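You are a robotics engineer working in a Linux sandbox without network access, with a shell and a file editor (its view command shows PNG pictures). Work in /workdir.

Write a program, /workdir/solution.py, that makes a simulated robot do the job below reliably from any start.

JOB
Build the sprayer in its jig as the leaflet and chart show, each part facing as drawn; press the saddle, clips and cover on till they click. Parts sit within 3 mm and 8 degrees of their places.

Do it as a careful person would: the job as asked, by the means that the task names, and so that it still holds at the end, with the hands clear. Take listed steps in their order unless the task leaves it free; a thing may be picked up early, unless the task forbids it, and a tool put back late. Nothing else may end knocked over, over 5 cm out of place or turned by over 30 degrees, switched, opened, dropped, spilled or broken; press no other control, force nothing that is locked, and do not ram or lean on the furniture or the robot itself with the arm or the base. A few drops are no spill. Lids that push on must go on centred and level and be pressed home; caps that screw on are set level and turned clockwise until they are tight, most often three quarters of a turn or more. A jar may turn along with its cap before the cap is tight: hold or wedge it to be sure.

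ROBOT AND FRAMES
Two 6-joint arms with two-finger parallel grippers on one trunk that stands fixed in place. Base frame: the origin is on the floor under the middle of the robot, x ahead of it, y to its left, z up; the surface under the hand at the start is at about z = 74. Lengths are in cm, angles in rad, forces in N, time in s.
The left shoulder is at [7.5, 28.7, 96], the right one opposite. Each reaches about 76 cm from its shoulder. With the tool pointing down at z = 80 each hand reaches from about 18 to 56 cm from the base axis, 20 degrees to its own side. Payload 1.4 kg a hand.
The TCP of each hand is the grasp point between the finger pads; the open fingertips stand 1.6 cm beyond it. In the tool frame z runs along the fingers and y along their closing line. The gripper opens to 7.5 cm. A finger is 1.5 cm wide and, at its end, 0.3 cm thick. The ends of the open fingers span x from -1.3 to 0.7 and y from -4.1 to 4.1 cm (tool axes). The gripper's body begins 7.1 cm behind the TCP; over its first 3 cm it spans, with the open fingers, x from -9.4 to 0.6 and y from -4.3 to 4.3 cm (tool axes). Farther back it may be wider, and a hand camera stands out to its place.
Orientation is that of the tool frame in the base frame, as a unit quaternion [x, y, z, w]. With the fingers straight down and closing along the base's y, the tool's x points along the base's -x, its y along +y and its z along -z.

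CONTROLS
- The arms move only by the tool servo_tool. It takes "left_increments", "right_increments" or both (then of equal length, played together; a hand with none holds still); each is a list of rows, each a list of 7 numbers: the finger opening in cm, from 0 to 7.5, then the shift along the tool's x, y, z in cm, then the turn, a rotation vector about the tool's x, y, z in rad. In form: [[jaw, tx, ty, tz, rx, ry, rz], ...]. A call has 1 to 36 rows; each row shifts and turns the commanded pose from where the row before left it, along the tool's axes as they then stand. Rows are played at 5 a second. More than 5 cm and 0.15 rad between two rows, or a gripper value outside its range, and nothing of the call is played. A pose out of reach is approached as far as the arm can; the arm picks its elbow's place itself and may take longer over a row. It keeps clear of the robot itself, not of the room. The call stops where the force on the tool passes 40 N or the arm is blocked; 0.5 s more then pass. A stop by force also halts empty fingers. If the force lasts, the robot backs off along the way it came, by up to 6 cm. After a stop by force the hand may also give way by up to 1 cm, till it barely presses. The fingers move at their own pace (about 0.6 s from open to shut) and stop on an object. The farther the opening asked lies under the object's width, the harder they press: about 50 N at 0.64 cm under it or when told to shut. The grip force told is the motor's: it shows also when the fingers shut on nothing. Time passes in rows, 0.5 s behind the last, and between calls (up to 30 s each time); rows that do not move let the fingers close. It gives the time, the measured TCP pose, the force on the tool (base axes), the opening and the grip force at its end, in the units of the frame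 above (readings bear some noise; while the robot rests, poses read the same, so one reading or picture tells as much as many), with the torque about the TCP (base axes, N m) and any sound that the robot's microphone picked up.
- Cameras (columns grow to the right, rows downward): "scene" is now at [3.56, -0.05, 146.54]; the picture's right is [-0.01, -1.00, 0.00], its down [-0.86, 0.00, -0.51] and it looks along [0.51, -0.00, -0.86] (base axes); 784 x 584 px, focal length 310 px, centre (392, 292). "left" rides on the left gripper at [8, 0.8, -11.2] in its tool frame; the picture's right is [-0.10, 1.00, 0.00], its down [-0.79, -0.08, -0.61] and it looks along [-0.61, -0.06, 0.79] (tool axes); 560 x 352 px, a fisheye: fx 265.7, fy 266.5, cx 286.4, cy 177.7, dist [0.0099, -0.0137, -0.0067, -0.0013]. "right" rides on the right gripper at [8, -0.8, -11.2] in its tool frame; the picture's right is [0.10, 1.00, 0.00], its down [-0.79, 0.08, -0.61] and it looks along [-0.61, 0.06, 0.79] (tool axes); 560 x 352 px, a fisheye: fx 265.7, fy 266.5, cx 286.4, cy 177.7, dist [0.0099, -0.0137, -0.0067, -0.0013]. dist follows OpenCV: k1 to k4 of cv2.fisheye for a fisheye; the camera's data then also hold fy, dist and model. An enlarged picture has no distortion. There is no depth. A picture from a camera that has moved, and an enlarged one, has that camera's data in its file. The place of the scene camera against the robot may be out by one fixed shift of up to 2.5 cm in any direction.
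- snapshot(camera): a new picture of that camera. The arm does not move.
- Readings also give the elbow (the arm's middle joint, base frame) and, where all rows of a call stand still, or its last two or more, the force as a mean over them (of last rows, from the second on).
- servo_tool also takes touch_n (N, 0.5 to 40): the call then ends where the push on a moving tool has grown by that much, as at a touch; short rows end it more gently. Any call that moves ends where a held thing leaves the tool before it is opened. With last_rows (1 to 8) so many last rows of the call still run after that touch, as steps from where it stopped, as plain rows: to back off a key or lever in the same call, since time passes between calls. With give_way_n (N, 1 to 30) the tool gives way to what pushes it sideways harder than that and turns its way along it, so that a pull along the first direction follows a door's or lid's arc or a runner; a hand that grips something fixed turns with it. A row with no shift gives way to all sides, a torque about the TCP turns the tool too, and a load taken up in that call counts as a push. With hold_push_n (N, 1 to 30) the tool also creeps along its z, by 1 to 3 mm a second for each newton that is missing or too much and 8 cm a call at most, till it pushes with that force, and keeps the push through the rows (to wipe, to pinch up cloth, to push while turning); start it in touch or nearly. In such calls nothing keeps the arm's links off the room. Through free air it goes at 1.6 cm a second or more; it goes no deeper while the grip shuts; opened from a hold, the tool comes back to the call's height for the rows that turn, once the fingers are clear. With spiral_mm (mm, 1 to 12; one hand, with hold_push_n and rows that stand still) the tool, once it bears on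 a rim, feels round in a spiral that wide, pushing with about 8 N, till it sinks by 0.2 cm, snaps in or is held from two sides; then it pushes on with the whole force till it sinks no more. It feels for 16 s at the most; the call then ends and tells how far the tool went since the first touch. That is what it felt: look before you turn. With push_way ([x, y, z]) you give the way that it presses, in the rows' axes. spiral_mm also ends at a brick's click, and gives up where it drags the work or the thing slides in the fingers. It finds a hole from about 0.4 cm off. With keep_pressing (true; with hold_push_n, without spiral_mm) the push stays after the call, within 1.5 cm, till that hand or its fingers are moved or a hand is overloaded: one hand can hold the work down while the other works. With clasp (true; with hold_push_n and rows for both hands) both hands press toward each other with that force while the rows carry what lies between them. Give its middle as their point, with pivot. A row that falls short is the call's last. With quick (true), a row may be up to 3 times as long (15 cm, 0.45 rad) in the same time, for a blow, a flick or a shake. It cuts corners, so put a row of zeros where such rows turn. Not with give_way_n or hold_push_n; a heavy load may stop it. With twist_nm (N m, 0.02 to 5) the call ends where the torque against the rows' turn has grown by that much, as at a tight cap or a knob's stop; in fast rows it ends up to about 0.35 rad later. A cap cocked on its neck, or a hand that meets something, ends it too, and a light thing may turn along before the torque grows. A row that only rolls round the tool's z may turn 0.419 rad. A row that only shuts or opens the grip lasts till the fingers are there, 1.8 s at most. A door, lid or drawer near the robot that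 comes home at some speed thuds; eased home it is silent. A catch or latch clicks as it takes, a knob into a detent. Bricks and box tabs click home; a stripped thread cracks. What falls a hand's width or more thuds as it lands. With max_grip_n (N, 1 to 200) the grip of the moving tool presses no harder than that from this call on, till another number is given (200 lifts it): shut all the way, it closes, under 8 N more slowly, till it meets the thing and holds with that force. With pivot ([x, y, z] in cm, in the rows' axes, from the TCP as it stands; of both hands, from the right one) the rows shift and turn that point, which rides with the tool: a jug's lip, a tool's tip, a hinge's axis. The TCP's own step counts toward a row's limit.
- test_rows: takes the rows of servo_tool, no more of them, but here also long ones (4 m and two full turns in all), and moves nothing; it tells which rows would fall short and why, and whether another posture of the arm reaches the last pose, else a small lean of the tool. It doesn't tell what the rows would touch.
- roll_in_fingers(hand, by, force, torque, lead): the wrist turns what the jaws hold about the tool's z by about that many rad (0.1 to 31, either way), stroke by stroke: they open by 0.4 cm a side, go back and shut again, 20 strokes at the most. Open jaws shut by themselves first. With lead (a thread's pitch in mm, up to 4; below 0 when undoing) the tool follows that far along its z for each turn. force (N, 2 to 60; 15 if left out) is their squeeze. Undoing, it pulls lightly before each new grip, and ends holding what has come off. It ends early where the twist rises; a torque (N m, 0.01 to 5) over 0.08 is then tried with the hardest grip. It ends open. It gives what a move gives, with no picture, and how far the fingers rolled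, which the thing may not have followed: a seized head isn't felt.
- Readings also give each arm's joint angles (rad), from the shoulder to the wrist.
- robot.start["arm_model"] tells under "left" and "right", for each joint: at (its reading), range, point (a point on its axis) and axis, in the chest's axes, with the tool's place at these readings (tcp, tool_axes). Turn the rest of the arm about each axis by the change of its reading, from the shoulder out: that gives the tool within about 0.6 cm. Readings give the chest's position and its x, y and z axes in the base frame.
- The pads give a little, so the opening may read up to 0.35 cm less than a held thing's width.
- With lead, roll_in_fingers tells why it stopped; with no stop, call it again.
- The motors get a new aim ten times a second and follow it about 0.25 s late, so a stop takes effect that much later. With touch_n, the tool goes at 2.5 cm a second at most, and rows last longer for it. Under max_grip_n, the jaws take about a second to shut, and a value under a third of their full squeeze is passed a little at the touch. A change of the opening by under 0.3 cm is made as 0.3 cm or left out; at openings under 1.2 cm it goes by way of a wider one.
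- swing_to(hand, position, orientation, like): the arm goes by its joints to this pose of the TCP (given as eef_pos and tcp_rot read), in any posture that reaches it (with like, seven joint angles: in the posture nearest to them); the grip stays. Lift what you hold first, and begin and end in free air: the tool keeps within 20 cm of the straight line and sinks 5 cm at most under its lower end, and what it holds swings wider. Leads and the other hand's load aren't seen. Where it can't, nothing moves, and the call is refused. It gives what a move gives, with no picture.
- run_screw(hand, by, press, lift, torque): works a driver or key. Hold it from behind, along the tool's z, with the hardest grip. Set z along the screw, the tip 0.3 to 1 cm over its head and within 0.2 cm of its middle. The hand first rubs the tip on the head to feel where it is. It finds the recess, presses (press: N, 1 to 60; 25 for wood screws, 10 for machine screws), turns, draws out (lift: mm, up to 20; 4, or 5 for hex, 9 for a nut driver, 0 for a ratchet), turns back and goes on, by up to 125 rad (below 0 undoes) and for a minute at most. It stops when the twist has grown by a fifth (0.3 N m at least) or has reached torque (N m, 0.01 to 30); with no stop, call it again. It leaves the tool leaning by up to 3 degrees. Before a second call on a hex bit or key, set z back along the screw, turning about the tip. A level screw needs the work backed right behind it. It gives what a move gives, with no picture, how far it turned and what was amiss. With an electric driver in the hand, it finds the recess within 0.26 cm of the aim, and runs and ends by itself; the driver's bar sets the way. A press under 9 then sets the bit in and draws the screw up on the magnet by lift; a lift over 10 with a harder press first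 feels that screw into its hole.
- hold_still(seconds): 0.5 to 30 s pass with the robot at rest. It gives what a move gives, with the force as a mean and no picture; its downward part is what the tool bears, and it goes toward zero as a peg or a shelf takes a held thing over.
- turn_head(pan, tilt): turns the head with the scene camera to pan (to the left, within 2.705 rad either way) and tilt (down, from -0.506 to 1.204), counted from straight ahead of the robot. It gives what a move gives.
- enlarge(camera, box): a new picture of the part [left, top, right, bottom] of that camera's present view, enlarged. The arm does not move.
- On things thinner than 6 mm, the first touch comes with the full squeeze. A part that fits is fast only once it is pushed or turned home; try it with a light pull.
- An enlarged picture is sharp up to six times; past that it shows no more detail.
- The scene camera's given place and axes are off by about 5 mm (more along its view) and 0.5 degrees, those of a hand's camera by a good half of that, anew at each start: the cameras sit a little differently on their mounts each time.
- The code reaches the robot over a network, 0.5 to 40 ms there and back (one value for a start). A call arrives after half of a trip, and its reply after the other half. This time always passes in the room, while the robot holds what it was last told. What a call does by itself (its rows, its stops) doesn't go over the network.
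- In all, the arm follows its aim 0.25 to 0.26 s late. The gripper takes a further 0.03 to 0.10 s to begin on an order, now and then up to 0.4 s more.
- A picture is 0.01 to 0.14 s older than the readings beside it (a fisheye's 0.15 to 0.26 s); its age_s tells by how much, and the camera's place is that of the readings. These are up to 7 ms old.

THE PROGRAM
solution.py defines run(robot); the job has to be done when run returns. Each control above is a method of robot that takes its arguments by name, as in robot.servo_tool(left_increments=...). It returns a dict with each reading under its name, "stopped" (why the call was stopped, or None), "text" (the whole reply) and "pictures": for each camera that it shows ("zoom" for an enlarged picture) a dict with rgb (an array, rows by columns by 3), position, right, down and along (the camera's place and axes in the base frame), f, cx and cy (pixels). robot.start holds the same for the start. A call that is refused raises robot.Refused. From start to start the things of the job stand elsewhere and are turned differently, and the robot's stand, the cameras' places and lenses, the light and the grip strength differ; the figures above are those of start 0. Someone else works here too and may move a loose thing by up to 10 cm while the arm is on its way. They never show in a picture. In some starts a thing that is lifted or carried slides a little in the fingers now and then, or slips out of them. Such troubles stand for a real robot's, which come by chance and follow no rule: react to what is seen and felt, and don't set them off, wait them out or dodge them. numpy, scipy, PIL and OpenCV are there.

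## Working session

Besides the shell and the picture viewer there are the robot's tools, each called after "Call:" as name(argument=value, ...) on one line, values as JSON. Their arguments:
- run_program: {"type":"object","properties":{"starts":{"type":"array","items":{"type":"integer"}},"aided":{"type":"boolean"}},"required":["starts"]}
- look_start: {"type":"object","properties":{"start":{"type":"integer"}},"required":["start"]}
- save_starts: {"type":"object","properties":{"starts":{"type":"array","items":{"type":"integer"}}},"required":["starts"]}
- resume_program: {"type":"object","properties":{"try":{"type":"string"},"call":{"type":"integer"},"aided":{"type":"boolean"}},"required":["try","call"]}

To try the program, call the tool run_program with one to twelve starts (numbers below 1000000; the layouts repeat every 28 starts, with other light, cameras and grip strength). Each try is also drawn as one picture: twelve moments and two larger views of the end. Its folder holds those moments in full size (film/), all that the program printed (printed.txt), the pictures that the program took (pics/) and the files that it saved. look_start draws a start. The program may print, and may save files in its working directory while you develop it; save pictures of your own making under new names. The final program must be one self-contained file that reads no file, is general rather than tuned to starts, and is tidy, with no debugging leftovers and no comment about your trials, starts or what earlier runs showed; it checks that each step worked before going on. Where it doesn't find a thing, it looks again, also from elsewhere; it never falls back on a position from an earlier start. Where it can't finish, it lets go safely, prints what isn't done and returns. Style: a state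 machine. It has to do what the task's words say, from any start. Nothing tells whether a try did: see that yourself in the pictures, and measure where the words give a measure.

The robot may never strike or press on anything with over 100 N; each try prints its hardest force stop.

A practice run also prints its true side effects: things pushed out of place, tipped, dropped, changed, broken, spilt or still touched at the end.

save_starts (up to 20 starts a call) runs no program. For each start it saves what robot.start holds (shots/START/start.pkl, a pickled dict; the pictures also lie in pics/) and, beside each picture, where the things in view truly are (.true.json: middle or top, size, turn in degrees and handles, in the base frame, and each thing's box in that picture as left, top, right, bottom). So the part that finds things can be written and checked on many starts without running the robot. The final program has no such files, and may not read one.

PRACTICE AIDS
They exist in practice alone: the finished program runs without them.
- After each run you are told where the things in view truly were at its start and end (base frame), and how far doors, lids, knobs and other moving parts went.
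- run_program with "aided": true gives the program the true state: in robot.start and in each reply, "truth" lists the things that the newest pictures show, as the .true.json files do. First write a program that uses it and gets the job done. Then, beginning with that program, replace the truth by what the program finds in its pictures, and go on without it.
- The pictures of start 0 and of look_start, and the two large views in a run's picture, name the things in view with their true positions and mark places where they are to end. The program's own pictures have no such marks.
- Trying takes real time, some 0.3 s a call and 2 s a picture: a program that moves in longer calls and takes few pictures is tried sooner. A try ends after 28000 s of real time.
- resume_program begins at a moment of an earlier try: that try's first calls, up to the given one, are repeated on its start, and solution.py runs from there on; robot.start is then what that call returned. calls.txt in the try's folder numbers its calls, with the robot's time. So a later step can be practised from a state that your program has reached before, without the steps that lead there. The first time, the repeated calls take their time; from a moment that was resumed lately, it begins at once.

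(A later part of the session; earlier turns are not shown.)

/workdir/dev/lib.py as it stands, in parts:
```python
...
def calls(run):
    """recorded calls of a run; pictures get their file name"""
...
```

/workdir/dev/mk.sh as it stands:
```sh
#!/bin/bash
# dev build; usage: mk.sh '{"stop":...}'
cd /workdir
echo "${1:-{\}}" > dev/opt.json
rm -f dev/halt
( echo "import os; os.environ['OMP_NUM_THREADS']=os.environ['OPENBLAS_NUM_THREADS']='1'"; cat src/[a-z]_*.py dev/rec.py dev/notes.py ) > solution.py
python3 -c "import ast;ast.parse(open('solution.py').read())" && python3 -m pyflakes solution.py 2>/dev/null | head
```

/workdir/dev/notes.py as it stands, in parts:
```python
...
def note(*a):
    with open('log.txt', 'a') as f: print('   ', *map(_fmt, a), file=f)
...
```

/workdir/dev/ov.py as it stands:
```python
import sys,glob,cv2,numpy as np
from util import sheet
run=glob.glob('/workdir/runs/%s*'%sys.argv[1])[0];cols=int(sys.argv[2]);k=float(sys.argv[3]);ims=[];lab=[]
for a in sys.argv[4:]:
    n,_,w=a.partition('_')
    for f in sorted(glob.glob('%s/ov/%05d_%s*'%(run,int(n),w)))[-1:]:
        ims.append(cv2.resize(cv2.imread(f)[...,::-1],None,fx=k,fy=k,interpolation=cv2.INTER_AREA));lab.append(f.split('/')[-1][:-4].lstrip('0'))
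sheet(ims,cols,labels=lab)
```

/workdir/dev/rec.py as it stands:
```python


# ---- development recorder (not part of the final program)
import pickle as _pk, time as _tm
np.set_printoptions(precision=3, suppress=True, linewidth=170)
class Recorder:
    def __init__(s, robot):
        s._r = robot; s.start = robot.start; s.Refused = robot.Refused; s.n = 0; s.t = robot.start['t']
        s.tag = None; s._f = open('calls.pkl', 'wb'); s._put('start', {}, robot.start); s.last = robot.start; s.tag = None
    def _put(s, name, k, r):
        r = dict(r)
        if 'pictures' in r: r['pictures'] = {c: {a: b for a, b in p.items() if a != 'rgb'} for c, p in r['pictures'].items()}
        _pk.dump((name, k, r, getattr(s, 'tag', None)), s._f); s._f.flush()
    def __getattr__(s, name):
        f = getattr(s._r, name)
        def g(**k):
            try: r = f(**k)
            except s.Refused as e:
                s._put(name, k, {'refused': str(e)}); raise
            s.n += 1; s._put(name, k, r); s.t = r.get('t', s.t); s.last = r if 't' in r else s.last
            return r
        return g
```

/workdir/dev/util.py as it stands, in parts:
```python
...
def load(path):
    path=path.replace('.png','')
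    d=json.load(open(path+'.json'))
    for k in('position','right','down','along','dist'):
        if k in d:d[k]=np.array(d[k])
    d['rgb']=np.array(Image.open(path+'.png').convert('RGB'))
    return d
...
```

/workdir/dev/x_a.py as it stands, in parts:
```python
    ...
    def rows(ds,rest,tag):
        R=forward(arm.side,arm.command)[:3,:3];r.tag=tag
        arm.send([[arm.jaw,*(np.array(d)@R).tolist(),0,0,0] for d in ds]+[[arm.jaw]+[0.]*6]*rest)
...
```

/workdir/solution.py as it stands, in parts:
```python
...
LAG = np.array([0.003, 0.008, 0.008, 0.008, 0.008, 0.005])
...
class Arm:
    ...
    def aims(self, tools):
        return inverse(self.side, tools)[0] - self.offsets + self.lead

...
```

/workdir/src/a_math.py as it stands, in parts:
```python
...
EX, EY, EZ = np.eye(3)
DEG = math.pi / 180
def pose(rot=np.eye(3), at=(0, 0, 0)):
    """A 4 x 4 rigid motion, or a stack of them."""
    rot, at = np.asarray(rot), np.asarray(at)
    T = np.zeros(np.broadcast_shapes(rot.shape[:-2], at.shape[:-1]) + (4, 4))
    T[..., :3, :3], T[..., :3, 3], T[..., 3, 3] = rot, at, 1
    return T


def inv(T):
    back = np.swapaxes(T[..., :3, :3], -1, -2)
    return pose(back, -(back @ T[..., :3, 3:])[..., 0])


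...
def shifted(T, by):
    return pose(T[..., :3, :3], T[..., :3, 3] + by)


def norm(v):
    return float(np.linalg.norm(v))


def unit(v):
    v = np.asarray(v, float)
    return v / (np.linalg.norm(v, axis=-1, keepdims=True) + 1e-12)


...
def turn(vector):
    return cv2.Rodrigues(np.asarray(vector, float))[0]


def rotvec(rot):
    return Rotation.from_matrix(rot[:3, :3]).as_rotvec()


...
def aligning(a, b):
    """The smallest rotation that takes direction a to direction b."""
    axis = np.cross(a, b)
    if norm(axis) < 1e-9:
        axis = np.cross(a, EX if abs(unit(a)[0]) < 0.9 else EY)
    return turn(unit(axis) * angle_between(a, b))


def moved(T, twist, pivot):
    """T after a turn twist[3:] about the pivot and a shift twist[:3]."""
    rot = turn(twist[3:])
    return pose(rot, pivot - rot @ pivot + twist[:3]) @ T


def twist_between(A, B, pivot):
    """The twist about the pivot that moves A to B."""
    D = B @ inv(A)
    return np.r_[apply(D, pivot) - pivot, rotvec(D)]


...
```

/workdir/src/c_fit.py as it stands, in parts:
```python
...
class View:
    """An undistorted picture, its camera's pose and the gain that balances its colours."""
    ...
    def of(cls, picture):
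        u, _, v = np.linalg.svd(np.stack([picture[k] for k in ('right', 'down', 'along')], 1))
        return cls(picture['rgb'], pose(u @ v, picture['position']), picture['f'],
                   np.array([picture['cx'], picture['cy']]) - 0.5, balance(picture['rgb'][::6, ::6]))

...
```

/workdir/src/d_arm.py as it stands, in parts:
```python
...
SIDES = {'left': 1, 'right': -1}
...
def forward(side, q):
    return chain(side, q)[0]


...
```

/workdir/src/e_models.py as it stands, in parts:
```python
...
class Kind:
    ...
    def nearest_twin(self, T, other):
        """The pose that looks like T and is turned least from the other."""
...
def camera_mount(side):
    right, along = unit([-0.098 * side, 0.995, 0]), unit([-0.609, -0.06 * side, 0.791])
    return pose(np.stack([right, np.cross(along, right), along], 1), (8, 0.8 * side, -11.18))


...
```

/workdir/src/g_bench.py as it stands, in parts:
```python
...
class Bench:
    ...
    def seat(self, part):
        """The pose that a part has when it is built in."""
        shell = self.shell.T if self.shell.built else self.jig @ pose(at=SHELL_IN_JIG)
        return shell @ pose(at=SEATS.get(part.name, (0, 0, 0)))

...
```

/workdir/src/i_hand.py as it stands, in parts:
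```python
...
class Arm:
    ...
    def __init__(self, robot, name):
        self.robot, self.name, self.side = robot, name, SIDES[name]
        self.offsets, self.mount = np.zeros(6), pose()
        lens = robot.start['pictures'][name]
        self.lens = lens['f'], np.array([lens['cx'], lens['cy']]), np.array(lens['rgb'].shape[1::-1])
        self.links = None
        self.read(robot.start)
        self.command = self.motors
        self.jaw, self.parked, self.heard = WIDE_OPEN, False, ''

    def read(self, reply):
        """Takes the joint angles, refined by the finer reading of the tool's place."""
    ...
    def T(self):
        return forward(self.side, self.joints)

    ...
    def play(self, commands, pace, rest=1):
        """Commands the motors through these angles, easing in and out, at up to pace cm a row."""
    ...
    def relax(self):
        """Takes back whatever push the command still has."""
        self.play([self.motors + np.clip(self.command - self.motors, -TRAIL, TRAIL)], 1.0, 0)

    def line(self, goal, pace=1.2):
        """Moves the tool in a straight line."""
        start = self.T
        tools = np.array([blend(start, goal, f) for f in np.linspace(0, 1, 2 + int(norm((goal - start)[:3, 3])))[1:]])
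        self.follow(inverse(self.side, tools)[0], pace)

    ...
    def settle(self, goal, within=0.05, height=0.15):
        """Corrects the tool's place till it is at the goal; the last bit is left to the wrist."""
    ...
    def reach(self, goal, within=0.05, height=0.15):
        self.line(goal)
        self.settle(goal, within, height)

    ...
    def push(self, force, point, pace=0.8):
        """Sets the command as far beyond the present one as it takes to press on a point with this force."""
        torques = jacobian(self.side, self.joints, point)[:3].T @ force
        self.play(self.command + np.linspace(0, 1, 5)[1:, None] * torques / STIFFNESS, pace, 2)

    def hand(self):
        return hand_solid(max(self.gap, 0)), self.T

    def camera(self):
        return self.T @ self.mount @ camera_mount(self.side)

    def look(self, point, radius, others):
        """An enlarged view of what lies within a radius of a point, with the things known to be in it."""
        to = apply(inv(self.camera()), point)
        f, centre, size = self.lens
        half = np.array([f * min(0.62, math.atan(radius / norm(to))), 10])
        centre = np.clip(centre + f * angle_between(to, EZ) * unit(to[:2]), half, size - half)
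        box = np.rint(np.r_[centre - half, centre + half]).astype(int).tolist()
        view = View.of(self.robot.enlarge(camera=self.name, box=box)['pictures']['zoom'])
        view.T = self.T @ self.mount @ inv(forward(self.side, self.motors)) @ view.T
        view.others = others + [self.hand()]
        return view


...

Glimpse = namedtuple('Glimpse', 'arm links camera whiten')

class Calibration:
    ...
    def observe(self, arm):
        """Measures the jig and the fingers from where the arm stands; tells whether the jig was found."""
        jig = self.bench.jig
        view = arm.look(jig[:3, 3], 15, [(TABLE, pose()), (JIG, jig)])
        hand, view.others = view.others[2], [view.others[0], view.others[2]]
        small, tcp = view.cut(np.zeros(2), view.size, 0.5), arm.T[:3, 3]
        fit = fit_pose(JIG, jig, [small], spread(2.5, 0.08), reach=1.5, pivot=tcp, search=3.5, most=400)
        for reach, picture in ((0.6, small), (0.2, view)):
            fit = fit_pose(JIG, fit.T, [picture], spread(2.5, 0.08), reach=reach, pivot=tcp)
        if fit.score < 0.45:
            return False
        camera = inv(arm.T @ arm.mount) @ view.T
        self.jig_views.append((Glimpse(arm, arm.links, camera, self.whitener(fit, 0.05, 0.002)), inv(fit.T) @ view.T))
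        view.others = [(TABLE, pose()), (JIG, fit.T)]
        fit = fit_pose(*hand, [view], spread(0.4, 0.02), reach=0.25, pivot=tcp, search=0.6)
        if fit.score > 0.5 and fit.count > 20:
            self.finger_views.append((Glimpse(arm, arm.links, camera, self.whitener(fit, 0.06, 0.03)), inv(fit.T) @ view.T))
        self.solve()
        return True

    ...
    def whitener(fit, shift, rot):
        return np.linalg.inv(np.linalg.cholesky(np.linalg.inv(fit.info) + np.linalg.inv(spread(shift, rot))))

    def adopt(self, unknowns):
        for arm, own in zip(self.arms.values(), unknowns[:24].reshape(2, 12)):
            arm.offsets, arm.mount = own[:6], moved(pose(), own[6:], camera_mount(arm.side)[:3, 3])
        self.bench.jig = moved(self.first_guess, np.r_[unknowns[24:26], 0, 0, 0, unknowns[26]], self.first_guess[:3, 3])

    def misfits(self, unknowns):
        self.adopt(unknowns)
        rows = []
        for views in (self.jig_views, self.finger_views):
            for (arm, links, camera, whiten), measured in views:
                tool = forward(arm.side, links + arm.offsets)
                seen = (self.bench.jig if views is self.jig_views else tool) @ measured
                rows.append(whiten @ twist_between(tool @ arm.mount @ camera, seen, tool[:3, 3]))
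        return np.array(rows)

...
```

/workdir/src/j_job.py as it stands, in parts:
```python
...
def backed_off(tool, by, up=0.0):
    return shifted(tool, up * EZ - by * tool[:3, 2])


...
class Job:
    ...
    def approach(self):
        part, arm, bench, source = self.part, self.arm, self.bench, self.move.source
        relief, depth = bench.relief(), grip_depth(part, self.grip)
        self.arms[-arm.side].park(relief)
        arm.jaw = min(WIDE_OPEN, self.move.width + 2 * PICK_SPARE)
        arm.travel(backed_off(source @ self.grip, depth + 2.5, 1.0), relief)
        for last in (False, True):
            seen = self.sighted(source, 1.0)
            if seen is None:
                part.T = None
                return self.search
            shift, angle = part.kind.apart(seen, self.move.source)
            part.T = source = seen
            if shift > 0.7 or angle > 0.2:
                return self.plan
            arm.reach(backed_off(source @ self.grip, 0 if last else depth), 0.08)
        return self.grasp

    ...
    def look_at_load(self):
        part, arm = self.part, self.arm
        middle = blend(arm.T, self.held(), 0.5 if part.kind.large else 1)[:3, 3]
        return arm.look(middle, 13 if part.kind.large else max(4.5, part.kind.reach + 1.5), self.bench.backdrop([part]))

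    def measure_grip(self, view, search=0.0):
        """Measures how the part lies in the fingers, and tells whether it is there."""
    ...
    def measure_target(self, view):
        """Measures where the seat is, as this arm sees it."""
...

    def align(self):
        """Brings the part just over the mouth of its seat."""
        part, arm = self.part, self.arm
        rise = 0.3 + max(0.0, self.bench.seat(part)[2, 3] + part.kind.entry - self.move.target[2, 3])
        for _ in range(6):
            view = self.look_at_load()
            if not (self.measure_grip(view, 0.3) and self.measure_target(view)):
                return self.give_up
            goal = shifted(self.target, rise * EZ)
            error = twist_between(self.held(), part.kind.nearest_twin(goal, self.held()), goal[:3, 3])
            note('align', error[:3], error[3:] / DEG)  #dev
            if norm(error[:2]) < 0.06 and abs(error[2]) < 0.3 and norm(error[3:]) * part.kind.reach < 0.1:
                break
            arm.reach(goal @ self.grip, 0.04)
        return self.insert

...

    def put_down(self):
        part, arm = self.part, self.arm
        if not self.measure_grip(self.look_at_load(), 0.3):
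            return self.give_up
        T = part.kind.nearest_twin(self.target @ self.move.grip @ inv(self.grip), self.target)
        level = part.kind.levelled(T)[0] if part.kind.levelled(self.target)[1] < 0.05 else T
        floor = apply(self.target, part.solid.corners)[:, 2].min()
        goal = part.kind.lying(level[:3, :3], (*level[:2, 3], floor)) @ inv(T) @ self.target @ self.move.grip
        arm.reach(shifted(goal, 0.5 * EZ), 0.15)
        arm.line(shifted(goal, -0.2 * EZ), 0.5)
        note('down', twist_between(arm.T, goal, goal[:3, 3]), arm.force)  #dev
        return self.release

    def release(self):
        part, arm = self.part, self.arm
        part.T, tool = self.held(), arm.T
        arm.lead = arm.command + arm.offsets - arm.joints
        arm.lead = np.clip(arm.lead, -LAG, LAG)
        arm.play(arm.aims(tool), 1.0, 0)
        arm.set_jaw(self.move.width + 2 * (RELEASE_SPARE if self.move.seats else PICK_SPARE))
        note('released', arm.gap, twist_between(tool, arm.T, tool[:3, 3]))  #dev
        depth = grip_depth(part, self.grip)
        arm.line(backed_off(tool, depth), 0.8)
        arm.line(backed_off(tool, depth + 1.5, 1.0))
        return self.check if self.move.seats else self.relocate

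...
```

```bash
cd /workdir/dev; OMP_NUM_THREADS=1 python3 -c "
from lib import *
L=calls('012_start0');prev=None
for i,(n,k,r,t) in enumerate(L):
    if 'left_eef_pos' in r: prev=r
    if n=='enlarge' and k['camera']!='scene' and (i<60 or i in(81,87,147,154,159,162)):
        h=k['camera'];p=r['pictures']['zoom'];H=pose(Rotation.from_quat(prev[h+'_tcp_rot']).as_matrix(),prev[h+'_eef_pos']);C=H@camera_mount(SIDES[h]);d=p['position']-C[:3,3]
        Z=View.of(dict(p,rgb=np.zeros((12,12,3),np.uint8)+99)).T;a=Z[:3,2]@C[:3,:3];b=np.array(k['box']);c=(b[:2]+b[2:])/2;l=L[0][2]['pictures'][h];u=(c-[l['cx'],l['cy']])/[l['f'],l['fy']];th=norm(u);e=np.r_[unit(u)*math.sin(th),math.cos(th)]
        print(i,h,'base',d.round(2),'tool',(d@H[:3,:3]).round(2),'dir',((a-e)*1e3).round(1),'roll',(Z[:3,0]@C[:3,1]).round(3),(aligning(EZ,e)[1,0]).round(3))
for i in range(0,6):
    r=pickle.load(open('/workdir/shots/%d/start.pkl'%i,'rb'))
    for h in SIDES:
        H=pose(Rotation.from_quat(r[h+'_tcp_rot']).as_matrix(),r[h+'_eef_pos']);C=H@camera_mount(SIDES[h]);p=r['pictures'][h];print(i,((p['position']-C[:3,3])@H[:3,:3]).round(2),(rotvec(inv(C)@View.of(p).T)*1e3).round(1),p['f'],p['cx'],p['cy'])
"
```

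```text
14 left base [ 0.06 -0.1   0.  ] tool [-0.1  -0.04  0.02] dir [ 17.2 105.1   5.5] roll -0.001 -0.001
16 left base [ 0.05 -0.08  0.  ] tool [-0.07  0.06  0.03] dir [32.8 94.5  5.1] roll -0.0 -0.001
18 left base [ 0.06 -0.09 -0.  ] tool [-0.08 -0.05  0.06] dir [-3.7 63.6  2. ] roll 0.0 0.0
20 left base [ 0.07 -0.12 -0.01] tool [ 0.03 -0.12  0.07] dir [-53.   53.8   2.7] roll -0.002 0.001
22 left base [ 0.04 -0.03 -0.02] tool [-0.01  0.03  0.04] dir [64.3 41.   2.9] roll -0.002 -0.001
24 left base [ 0.09 -0.1  -0.01] tool [-0.08 -0.09  0.07] dir [-23.7  78.    3.4] roll -0.001 0.001
26 left base [ 0.07 -0.06 -0.05] tool [-0.06  0.03  0.08] dir [17.  97.1  4.8] roll -0.001 -0.001
29 right base [-0.05  0.03 -0.03] tool [0.03 0.05 0.02] dir [ -8.8 108.8   5.8] roll -0.001 0.001
31 right base [-0.04  0.05 -0.01] tool [0.06 0.03 0.01] dir [  3.2 104.8   5.4] roll -0.002 -0.0
33 right base [-0.05  0.02 -0.04] tool [-0.02  0.06  0.03] dir [-28.7  72.5   2.9] roll -0.001 0.001
35 right base [-0.05  0.03 -0.01] tool [ 0.04  0.04 -0.01] dir [-4.6 78.7  3. ] roll 0.0 0.0
37 right base [-0.05  0.03 -0.03] tool [ 0.05 -0.03  0.02] dir [47.  54.2  2.5] roll -0.0 -0.001
39 right base [-0.05 -0.02 -0.03] tool [-0.    0.06 -0.01] dir [-62.7  36.8   2.5] roll -0.002 0.001
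41 right base [-0.03  0.05 -0.03] tool [0.05 0.04 0.03] dir [ 8.6 75.5  2.8] roll -0.0 -0.0
44 left base [ 0.08 -0.1   0.03] tool [-0.09 -0.1   0.01] dir [ 32.6 144.8  11. ] roll -0.001 -0.002
50 left base [ 0.08 -0.06 -0.01] tool [-0.07 -0.05  0.04] dir [21.3 65.8  2.4] roll -0.0 -0.001
57 left base [ 0.05 -0.09 -0.  ] tool [-0.05 -0.09  0.03] dir [28.2 27.6  0.6] roll -0.0 -0.0
59 left base [ 0.09 -0.1   0.  ] tool [-0.09 -0.09  0.03] dir [29.  21.3  0.6] roll -0.001 -0.0
81 left base [ 0.06 -0.06 -0.02] tool [-0.06  0.06  0.04] dir [-13.7 263.1  35.1] roll -0.002 0.002
87 left base [ 0.05 -0.07 -0.  ] tool [-0.08  0.04  0.02] dir [ -4.8 173.7  15.3] roll -0.001 0.001
147 left base [ 0.07 -0.03 -0.02] tool [0.   0.07 0.04] dir [ -9.2 224.3  25.9] roll -0.002 0.001
154 left base [ 0.06 -0.05 -0.  ] tool [-0.    0.08  0.02] dir [ -4.  157.5  12.8] roll -0.003 0.0
159 left base [ 0.05 -0.04 -0.02] tool [-0.01  0.06  0.03] dir [-8.3 70.1  2.5] roll -0.002 0.0
162 left base [ 0.1  -0.06  0.01] tool [ 0.05 -0.1   0.02] dir [-14.7  58.4   1.8] roll -0.003 0.0
0 [-0.06 -0.07 -0.  ] [-2.   1.1 -2. ] 265.7 286.4 177.7
0 [ 0.02  0.04 -0.  ] [-0.1 -0.  -0.5] 265.7 286.4 177.7
1 [0.09 0.12 0.  ] [ 0.7 -0.5  1.1] 265.7 286.4 177.7
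1 [-0.06  0.01  0.03] [-0.  -1.9  2.5] 265.7 286.4 177.7
2 [-0.   -0.13 -0.  ] [ 1.2  0.  -0.6] 265.7 286.4 177.7
2 [0.03 0.1  0.03] [-1.  -0.9 -0.8] 265.7 286.4 177.7
3 [ 0.1  -0.08  0.01] [ 0.4  1.3 -1.1] 265.7 286.4 177.7
3 [-0.03  0.07  0.01] [ 2.3 -1.  -0.5] 265.7 286.4 177.7
4 [-0.07 -0.09 -0.01] [ 0.7 -0.6 -0.1] 265.7 286.4 177.7
4 [0.07 0.02 0.05] [-0.5  1.2  0.7] 265.7 286.4 177.7
5 [-0.15  0.01 -0.02] [-1.1  0.6 -3.3] 265.7 286.4 177.7
5 [ 0.08 -0.02  0.04] [-0.5  0.4 -2.3] 265.7 286.4 177.7
```

```bash
cd /workdir; python3 - <<'EOF'
s=open('src/i_hand.py').read()
s=s.replace("self.offsets, self.mount = np.zeros(6), pose()","self.offsets, self.mount = np.zeros(6), camera_mount(self.side)")
s=s.replace("return self.T @ self.mount @ camera_mount(self.side)","return self.T @ self.mount")
s=s.replace("""        view.T = self.T @ self.mount @ inv(forward(self.side, self.motors)) @ view.T
        view.others = others + [self.hand()]
""","""        view.T, view.others = self.camera(), others + [self.hand()]
""")
s=s.replace("Glimpse = namedtuple('Glimpse', 'arm links camera whiten')","Glimpse = namedtuple('Glimpse', 'arm links whiten camera')")
s=s.replace("""        camera = inv(arm.T @ arm.mount) @ view.T
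        self.jig_views.append((Glimpse(arm, arm.links, camera, self.whitener(fit, 0.05, 0.002)), inv(fit.T) @ view.T))
""","""        self.jig_views.append(Glimpse(arm, arm.links, self.whitener(fit, 0.05, 0.002), inv(fit.T) @ view.T))
""")
s=s.replace("self.finger_views.append((Glimpse(arm, arm.links, camera, self.whitener(fit, 0.06, 0.03)), inv(fit.T) @ view.T))","self.finger_views.append(Glimpse(arm, arm.links, self.whitener(fit, 0.1, 0.03), inv(fit.T) @ view.T))")
s=s.replace("""            arm.offsets, arm.mount = own[:6], moved(pose(), own[6:], camera_mount(arm.side)[:3, 3])
""","""            arm.offsets, arm.mount = own[:6], camera_mount(arm.side) @ pose(turn(own[9:]), own[6:9])
""")
s=s.replace("""            for (arm, links, camera, whiten), measured in views:
                tool = forward(arm.side, links + arm.offsets)
                seen = (self.bench.jig if views is self.jig_views else tool) @ measured
                rows.append(whiten @ twist_between(tool @ arm.mount @ camera, seen, tool[:3, 3]))
""","""            for arm, links, whiten, camera in views:
                tool = forward(arm.side, links + arm.offsets)
                seen = (self.bench.jig if views is self.jig_views else tool) @ camera
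                rows.append(whiten @ twist_between(tool @ arm.mount, seen, tool[:3, 3]))
""")
open('src/i_hand.py','w').write(s)

s=open('src/j_job.py').read()
a=s.index("    def align(self):");b=s.index("    def put_down(self):")
s=s[:a]+'''    def seat_error(self, rise=0.0):
        """The twist that would take the held part to its target, or so far above it."""
        held = self.held()
        return twist_between(held, self.part.kind.nearest_twin(shifted(self.target, rise * EZ), held), held[:3, 3])

    def align(self):
        """Brings the part just over the mouth of its seat."""
        part, arm = self.part, self.arm
        rise = 0.35 + max(0.0, self.bench.seat(part)[2, 3] + part.kind.entry - self.move.target[2, 3])
        for _ in range(4):
            view = self.look_at_load()
            if not (self.measure_grip(view, 0.3) and self.measure_target(view)):
                return self.give_up
            error = self.seat_error(rise)
            note('align', error[:3], error[3:] / DEG)  #dev
            arm.settle(moved(arm.T, error, self.held()[:3, 3]), 0.04, 0.25)
            note('  left', self.seat_error(rise)[:3], self.seat_error(rise)[3:] / DEG)  #dev
            if norm(error[:2]) < 0.15 and abs(error[2]) < 0.4 and norm(error[3:]) * part.kind.reach < 0.25:
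                break
        return self.insert

    def insert(self):
        part, arm = self.part, self.arm
        arm.line(shifted(arm.T, (self.seat_error()[2] - 0.1) * EZ), 0.4)
        note('down', self.seat_error()[:3], arm.force)  #dev
        for _ in range(2):
            if self.seat_error()[2] < -0.03:
                arm.push(-2.0 * EZ, arm.T[:3, 3])
                note('push', self.seat_error()[:3], arm.force)  #dev
        view = self.look_at_load()
        self.measure_grip(view, 0.3)
        self.measure_target(view)
        note('inserted', self.seat_error()[:3], self.seat_error()[3:] / DEG, arm.heard)  #dev
        return self.release

'''+s[b:]
s=s.replace("""        arm.lead = arm.command + arm.offsets - arm.joints
        arm.lead = np.clip(arm.lead, -LAG, LAG)
        arm.play(arm.aims(tool), 1.0, 0)
""","""        arm.relax()
""")
s=s.replace("arm.reach(backed_off(source @ self.grip, 0 if last else depth), 0.08)","arm.reach(backed_off(source @ self.grip, 0 if last else depth), *((0.08, 0.1) if last else (0.3, 0.4)))\n            note('reach', twist_between(arm.T, backed_off(source @ self.grip, 0 if last else depth), arm.T[:3, 3])[:3])  #dev")
s=s.replace("arm.reach(shifted(goal, 0.5 * EZ), 0.15)","arm.reach(shifted(goal, 0.5 * EZ), 0.3, 0.3)")
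open('src/j_job.py','w').write(s)
EOF
dev/mk.sh '{"stop":"control board"}'
```

```text
(no output)
```

Call:
run_program(starts=[0], aided=true)

```text
start 0: the program ran to its end; ended at 428 s after 250 calls; force stops 0; side effects: none; picture: runs/014_start0/film.png
truly, at the start (base frame, cm): lower shell middle [58.9, 27.9, 75.8], turned -93.0 degrees; pump motor middle [39.7, 12.3, 75.3], turned 53.0 degrees; water pump middle [33.3, 13.5, 75.7], turned -171.0 degrees; inline filter middle [36.4, 18.2, 75.7], turned -15.0 degrees; inlet valve middle [34.3, 42.0, 75.6], turned -11.0 degrees; lamp board middle [35.7, 30.0, 76.4], turned -90.0 degrees; brass jet middle [35.4, 5.6, 74.8], turned -95.0 degrees; battery cell middle [34.0, 0.0, 74.9], turned -122.0 degrees; control board middle [38.4, -33.2, 76.1], turned -84.0 degrees; charging board middle [41.6, -39.1, 76.1], turned -84.0 degrees; trigger switch middle [57.8, -20.0, 75.1], turned -51.0 degrees; motor saddle middle [42.4, 43.7, 74.6], turned -127.0 degrees; cell clip middle [35.8, -19.1, 74.6], turned 64.0 degrees; cell clip middle [33.2, -10.8, 74.6], turned 110.0 degrees; vented cover middle [56.7, -34.3, 75.3], turned -92.0 degrees; kitting board middle [38.3, 27.5, 75.0], turned -90.0 degrees
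truly, at the end (base frame, cm): lower shell middle [50.8, -2.9, 77.3], turned -89.0 degrees; pump motor middle [56.7, 3.5, 78.0], turned -90.0 degrees; water pump middle [56.8, -1.0, 78.1], turned -90.0 degrees; inline filter middle [56.8, -5.1, 78.0], turned -89.0 degrees; inlet valve middle [56.1, -8.8, 78.2], turned -89.0 degrees; lamp board middle [35.7, 30.0, 76.4], turned -90.0 degrees; brass jet middle [35.4, 5.6, 74.8], turned -95.0 degrees; battery cell middle [34.0, 0.0, 74.9], turned -122.0 degrees; control board middle [38.4, -33.2, 76.1], turned -84.0 degrees; charging board middle [41.6, -39.1, 76.1], turned -84.0 degrees; motor saddle middle [42.4, 43.7, 74.6], turned -127.0 degrees; cell clip middle [35.8, -19.1, 74.6], turned 64.0 degrees; cell clip middle [33.2, -10.8, 74.6], turned 110.0 degrees; vented cover middle [56.7, -34.3, 75.3], turned -92.0 degrees; kitting board middle [38.3, 27.5, 75.0], turned -90.0 degrees; kitting board middle [38.8, -37.8, 75.0], turned -84.0 degrees
Not done: brass jet, lamp board, trigger switch, battery cell, charging board, control board, far cell clip, near cell clip, motor saddle, vented cover
calls 250 sim 428.1 real 437
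```

```bash
cd /workdir/runs/014_start0; tail -n +16 log.txt | cut -c1-200
```

```text
    calibration [0.02 -0.01 0.01 -0.02 0.00 0.01 -0.06 0.01 0.21 -0.00 -0.00 -0.00] [-0.02 -0.01 0.01 0.05 0.00 0.02 0.04 0.00 0.10 0.00 -0.01 -0.00 -1.11 -0.36 -0.01] [2.00 1.00 8.00 4.00 3.00 3.00 1
    survey: jig [50.43 -3.94] boards [1, -1] missing []
42 t=86 real=86 choose 
42 t=86 real=86 plan lower shell
    L w1.5 c4.1 [58.49 27.99 76.49] t25 az-5 r0 sl6.9 -> [49.53 -2.93 78.13] t22 az-1 r0 sl2.8 SEAT
42 t=86 real=87 approach lower shell
    44 sight 0.83 [-0.22 -0.11 0.14] [0.20 -0.30 -0.10]
    reach [0.065 -0.027 0.002]
    46 sight 0.82 [0.029 -0.032 0.026] [-0.10 -0.00 0.10]
    reach [0.007 0.005 -0.034]
47 t=113 real=100 grasp lower shell
    gap 1.45 1.51 F [-2.00 -0.20 0.80]
    50 held 0.80 [0.013 -0.014 -0.002] [-0.60 -0.20 -0.00]
50 t=116 real=105 carry lower shell
51 t=121 real=108 align lower shell
    52 held 0.75 [0.003 -0.002 -0.006] [0.000 0.000 -0.000]
    52 base 0.79 [0.13 0.05 0.21] [0.10 -0.10 -0.00]
    align [0.39 0.08 -0.62] [-0.04 -0.99 0.10]
      left [0.17 -0.12 0.46] [-0.41 -0.54 -0.03]
    58 held 0.75 [-0.002 0.002 0.002] [0.000 -0.000 0.000]
    58 base 0.74 [-0.05 -0.02 0.09] [0.10 -0.10 0.00]
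    align [0.13 -0.14 0.55] [-0.30 -0.61 0.02]
      left [0.005 0.039 -0.008] [0.20 -0.03 -0.02]
    63 held 0.75 [0.000 -0.000 -0.001] [0.000 0.000 0.000]
    63 base 0.77 [-0.020 0.009 -0.019] [-0.00 0.10 0.00]
    align [-0.017 0.049 -0.029] [0.21 0.05 0.02]
      left [0.057 0.015 -0.053] [-0.10 0.05 -0.01]
68 t=138 real=125 insert lower shell
    down [0.024 0.064 0.032] [0.80 -0.20 2.30]
    70 held 0.79 [-0.001 0.000 -0.000] [0.00 0.10 0.00]
    70 base 0.70 [0.079 0.004 -0.085] [-0.10 0.20 -0.10]
    inserted [0.10 0.07 -0.05] [-0.10 0.30 -0.01] 
70 t=140 real=129 release lower shell
    released 1.95 [0.03 -0.03 -0.15 -0.00 -0.00 0.00]
74 t=147 real=133 check lower shell
    75 placed 0.80 [-0.017 -0.004 0.025] [-0.30 0.20 -0.10]
    75 base 0.80 [-0.032 -0.029 0.001] [-0.10 -0.10 -0.10]
    CHECK lower shell [-0.11 -0.06 0.07 -0.00 0.00 -0.00]
75 t=147 real=135 choose lower shell
75 t=147 real=135 plan water pump
    L w3.5 c2.3 [33.58 13.70 77.22] t16 az-83 r0 sl22.4 -> [55.21 -2.03 79.69] t37 az-2 r0 sl4.0 SEAT
75 t=147 real=136 approach water pump
    77 sight 0.81 [-0.39 -0.35 0.16] [1.90 0.90 -0.70]
    reach [-0.10 0.02 0.11]
    79 sight 0.81 [-0.006 -0.022 0.043] [0.60 0.10 -0.00]
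    reach [-0.061 0.064 -0.018]
85 t=161 real=146 grasp water pump
    gap 3.46 3.50 F [2.20 -0.40 0.70]
    88 held 0.87 [-0.051 0.073 -0.029] [-2.30 -4.10 1.90]
88 t=164 real=149 carry water pump
89 t=169 real=152 align water pump
    90 held 0.80 [0.010 0.002 -0.009] [0.10 -0.30 0.00]
    90 base 0.74 [0.14 0.06 0.20] [0.10 -0.00 -0.10]
    align [0.19 -0.04 -0.60] [-0.29 0.16 0.17]
      left [-0.07 0.03 -0.24] [-0.02 -0.04 -0.19]
    96 held 0.81 [-0.004 -0.010 0.016] [0.20 0.00 0.30]
    96 base 0.75 [0.065 0.047 0.047] [0.10 -0.10 0.10]
    align [-0.01 0.09 -0.18] [0.08 -0.20 0.32]
      left [0.10 0.01 0.29] [-0.02 -0.19 -0.11]
101 t=179 real=165 insert water pump
    down [-0.005 0.002 0.027] [0.00 -0.10 1.10]
    103 held 0.75 [-0.023 -0.001 0.022] [0.20 0.30 0.00]
    103 base 0.79 [-0.075 -0.026 -0.042] [0.10 -0.00 -0.00]
    inserted [-0.11 -0.02 -0.01] [0.34 -0.34 -0.13] 
103 t=182 real=169 release water pump
    released 3.94 [0.009 0.008 -0.000 -0.001 0.001 -0.000]
107 t=188 real=173 check water pump
    108 placed 0.83 [0.02 0.09 -0.19] [0.60 1.60 -0.70]
    108 base 0.80 [-0.01 0.12 -0.06] [-0.10 0.30 0.10]
    CHECK water pump [0.17 0.01 -0.11 0.01 0.03 -0.01]
108 t=188 real=175 choose water pump
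108 t=188 real=175 plan pump motor
    L w2.7 c5.8 [37.93 10.00 76.47] t19 az13 r12 sl20.9 -> [56.27 4.71 79.13] t21 az-48 r15 sl3.5 SEAT
108 t=188 real=177 approach pump motor
    110 sight 0.63 [-0.06 0.21 -0.22] [-0.40 0.30 0.40]
    reach [0.11 -0.04 0.24]
    112 sight 0.61 [-0.05 -0.08 0.11] [0.00 -0.00 -0.30]
    reach [-0.089 0.064 0.063]
118 t=202 real=188 grasp pump motor
    gap 2.59 2.70 F [-0.10 -0.30 1.30]
    121 held 0.66 [-0.04 -0.10 -0.12] [-0.00 1.70 0.00]
121 t=206 real=193 carry pump motor
122 t=212 real=197 align pump motor
    123 held 0.75 [-0.008 -0.007 0.009] [0.000 -0.000 0.000]
    123 base 0.82 [0.00 0.01 0.14] [-0.00 -0.20 -0.00]
    align [0.18 -0.01 -0.60] [-0.13 0.00 -0.06]
      left [0.04 -0.00 0.24] [-0.27 0.01 -0.00]
    125 held 0.75 [-0.009 0.001 0.009] [-0.00 -0.00 -0.10]
    125 base 0.77 [0.009 0.020 0.013] [-0.10 -0.00 -0.10]
    align [0.05 0.03 0.26] [-0.27 0.01 -0.10]
      left [0.02 -0.08 0.23] [-0.42 0.01 -0.05]
130 t=219 real=206 insert pump motor
    down [-0.15 -0.01 -0.42] [0.00 0.10 2.70]
    push [-0.13 -0.02 -0.36] [-1.10 1.60 4.60]
    push [-0.11 -0.04 -0.28] [-1.90 1.50 6.50]
    134 held 0.76 [-0.004 -0.000 0.004] [-0.000 -0.000 -0.000]
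    134 base 0.67 [-0.04 0.12 -0.15] [0.10 0.30 0.20]
    inserted [-0.15 0.09 -0.44] [-0.32 0.01 0.37] 
134 t=225 real=212 release pump motor
    released 3.19 [0.37 -0.19 0.30 -0.00 -0.01 -0.00]
138 t=232 real=217 check pump motor
    139 placed 0.72 [-0.14 0.04 -0.31] [1.00 -0.00 0.10]
    139 base 0.68 [-0.04 0.02 0.17] [-0.30 -0.20 0.50]
    CHECK pump motor [0.008 -0.054 -0.059 0.027 -0.001 -0.014]
139 t=232 real=219 choose pump motor
139 t=232 real=219 plan inlet valve
    L w2.2 c4.6 [35.32 43.26 76.22] t37 az-103 r0 sl7.9 -> [54.86 -10.07 79.78] t52 az-2 r0 sl3.3 SEAT
139 t=232 real=220 approach inlet valve
    141 sight 0.58 [-0.39 -0.61 0.18] [-0.50 0.00 0.00]
141 t=240 real=225 plan inlet valve
    L w2.2 c4.4 [34.90 42.54 76.23] t38 az-102 r0 sl8.6 -> [55.02 -10.07 79.65] t52 az-2 r0 sl3.2 SEAT
141 t=240 real=225 approach inlet valve
    143 sight 0.62 [0.039 0.007 0.044] [0.00 0.10 -0.00]
    reach [-0.03 0.10 0.17]
    145 sight 0.56 [-0.023 0.009 0.014] [-0.10 0.20 179.90]
145 t=244 real=230 plan inlet valve
    L w2.2 c8.6 [34.66 41.42 76.41] t8 az77 r0 sl21.8 -> [48.95 13.82 76.17] t8 az-105 r0 sl7.4 
145 t=244 real=231 approach inlet valve
    147 sight 0.62 [-0.04 0.18 -0.34] [0.10 1.00 -179.90]
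147 t=249 real=234 plan inlet valve
    L w2.2 c4.6 [34.91 42.84 76.13] t37 az-103 r0 sl8.5 -> [54.86 -10.07 79.78] t52 az-2 r0 sl3.3 SEAT
147 t=249 real=234 approach inlet valve
    149 sight 0.62 [0.02 -0.19 0.30] [-0.80 -0.00 -0.20]
    reach [0.03 0.09 0.31]
    151 sight 0.56 [0.032 0.034 0.011] [0.10 -0.10 -0.00]
    reach [-0.047 -0.026 0.077]
153 t=257 real=241 grasp inlet valve
    gap 2.10 2.20 F [0.60 -0.10 0.80]
    156 held 0.61 [0.03 -0.03 0.11] [-0.30 2.20 -0.20]
156 t=260 real=244 carry inlet valve
157 t=266 real=248 align inlet valve
    158 held 0.41 [0.042 -0.002 -0.057] [-0.00 0.50 -0.20]
    158 base 0.61 [0.34 0.26 0.29] [-0.10 0.00 0.20]
    align [0.36 0.21 -0.65] [-0.13 -0.59 0.16]
      left [0.017 0.027 0.081] [-0.02 0.13 0.01]
    160 held 0.52 [0.083 -0.023 -0.078] [1.40 4.00 1.20]
    160 base 0.57 [-0.008 0.048 -0.002] [0.00 0.00 -0.10]
    align [0.12 0.09 0.10] [-0.31 -3.85 1.81]
      left [-0.05 -0.01 0.20] [-0.061 -0.013 0.007]
    166 held 0.58 [0.013 -0.007 -0.013] [0.10 0.40 0.00]
    166 base 0.47 [-0.040 -0.013 0.055] [0.10 0.00 0.10]
    align [-0.08 -0.01 0.26] [0.04 -0.38 0.17]
      left [-0.018 -0.030 0.012] [-0.41 -0.44 -0.13]
171 t=280 real=262 insert inlet valve
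    down [-0.058 0.011 -0.001] [-0.40 0.90 0.80]
    173 held 0.06 [-0.26 0.01 -0.09] [-0.20 -2.80 0.40]
    173 base 0.55 [0.012 -0.005 -0.028] [0.10 0.50 0.80]
    inserted [-0.058 0.026 -0.039] [-0.06 0.25 0.63] 
173 t=282 real=265 release inlet valve
    released 2.59 [0.023 0.025 -0.042 0.002 -0.001 0.000]
177 t=288 real=269 check inlet valve
    178 placed 0.09 [-0.03 -0.02 -0.16] [-0.20 2.70 -0.30]
    178 base 0.59 [-0.001 -0.082 -0.056] [0.00 -0.50 0.10]
    CHECK inlet valve [-0.00 0.03 -0.11 -0.00 0.05 -0.02]
178 t=288 real=270 choose inlet valve
178 t=288 real=270 plan inline filter
    R w3.2 c4.6 [36.19 16.82 77.57] t28 az73 r0 sl4.9 -> [55.22 -6.37 79.91] t30 az-2 r0 sl5.7 SEAT
178 t=288 real=273 approach inline filter
    181 sight 0.63 [0.03 0.12 0.22] [0.000 0.000 -0.000]
    reach [-0.05 -0.07 -0.12]
    183 sight 0.58 [-0.081 0.011 0.059] [0.00 0.00 -0.10]
    reach [-0.03 0.03 -0.10]
184 t=307 real=284 grasp inline filter
    gap 3.09 3.20 F [-1.50 -1.30 -0.10]
    187 held 0.61 [0.15 -0.01 -0.16] [-0.40 0.00 -0.50]
187 t=310 real=287 carry inline filter
188 t=314 real=290 align inline filter
    189 held 0.75 [-0.009 -0.005 -0.029] [0.10 0.00 0.20]
    189 base 0.53 [0.16 0.13 0.14] [-0.10 -0.20 0.60]
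    align [0.26 0.22 -1.01] [-0.09 0.00 0.83]
      left [0.034 0.015 0.061] [0.25 -0.00 -0.02]
    193 held 0.73 [-0.015 0.003 0.004] [-0.10 -0.00 -0.20]
    193 base 0.50 [0.013 -0.031 0.047] [0.00 0.00 0.10]
    align [0.03 -0.02 0.10] [0.29 -0.00 -0.15]
      left [0.03 -0.02 0.10] [0.29 -0.00 -0.15]
193 t=318 real=296 insert inline filter
    down [0.004 -0.074 0.051] [-1.70 -1.40 0.20]
    195 held 0.64 [-0.003 0.003 0.009] [-0.20 0.00 -0.10]
    195 base 0.54 [-0.046 0.032 -0.052] [0.10 0.10 -0.00]
    inserted [-0.052 -0.041 0.003] [0.21 -0.00 -0.33] 
195 t=321 real=300 release inline filter
    released 3.58 [-0.022 -0.012 -0.048 -0.000 0.000 0.000]
199 t=327 real=303 check inline filter
    200 placed 0.71 [0.039 -0.005 -0.029] [0.20 -0.00 -0.40]
    200 base 0.60 [0.034 -0.003 0.076] [0.000 -0.000 -0.000]
    CHECK inline filter [0.06 0.04 -0.11 -0.00 0.00 0.00]
200 t=327 real=305 choose inline filter
200 t=327 real=305 plan brass jet
    R w1.6 c4.3 [35.04 4.90 76.12] t5 az-3 r5 sl5.6 -> [55.74 -14.00 79.36] t15 az-2 r15 sl4.9 SEAT
200 t=327 real=306 approach brass jet
    202 sight 0.15 [-0.052 -0.073 0.062] [0.10 -0.00 -2.70]
202 t=332 real=310 search brass jet
    survey: jig [50.43 -3.94] boards [1, -1] missing []
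212 t=338 real=332 choose brass jet
212 t=338 real=332 plan brass jet
    R w1.6 c4.3 [35.04 4.89 76.12] t5 az-5 r5 sl5.4 -> [55.74 -14.00 79.36] t15 az-2 r15 sl4.9 SEAT
212 t=338 real=333 approach brass jet
    214 sight 0.21 [-0.04 0.06 -0.19] [-6.30 0.60 -1.30]
214 t=356 real=345 search brass jet
    survey: jig [50.43 -3.94] boards [1, -1] missing []
224 t=362 real=367 choose brass jet
224 t=362 real=367 plan brass jet
    R w1.6 c4.3 [35.03 4.89 76.12] t5 az-4 r5 sl5.5 -> [55.74 -14.00 79.36] t15 az-2 r15 sl4.9 SEAT
224 t=362 real=368 approach brass jet
    226 sight 0.24 [-0.06 0.07 -0.17] [-6.10 0.50 -1.50]
226 t=380 real=376 search brass jet
    survey: jig [50.43 -3.94] boards [1, -1] missing []
236 t=385 real=398 choose brass jet
236 t=385 real=398 plan brass jet
    R w1.6 c4.3 [35.15 4.82 76.06] t5 az72 r1 sl6.2 -> [55.74 -14.00 79.36] t15 az-2 r15 sl4.9 SEAT
236 t=385 real=399 approach brass jet
    238 sight 0.26 [-0.08 0.18 -0.26] [-0.30 0.30 -3.00]
238 t=404 real=406 search brass jet
    survey: jig [50.43 -3.94] boards [1, -1] missing []
248 t=410 real=428 choose brass jet
248 t=410 real=428 plan brass jet
    R w1.6 c4.3 [35.03 4.90 76.12] t5 az-4 r5 sl5.5 -> [55.74 -14.00 79.36] t15 az-2 r15 sl4.9 SEAT
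248 t=410 real=429 approach brass jet
    250 sight 0.19 [-0.05 0.09 -0.21] [-5.60 0.40 -1.60]
250 t=428 real=437 search brass jet
250 t=428 real=437 give_up brass jet
```

```bash
cd /workdir/dev; python3 ov.py 014 4 .75 145_sight 158_held 173_held 178_placed 202_sight 238_sight 134_base 189_base
```

```text
(no output)
```

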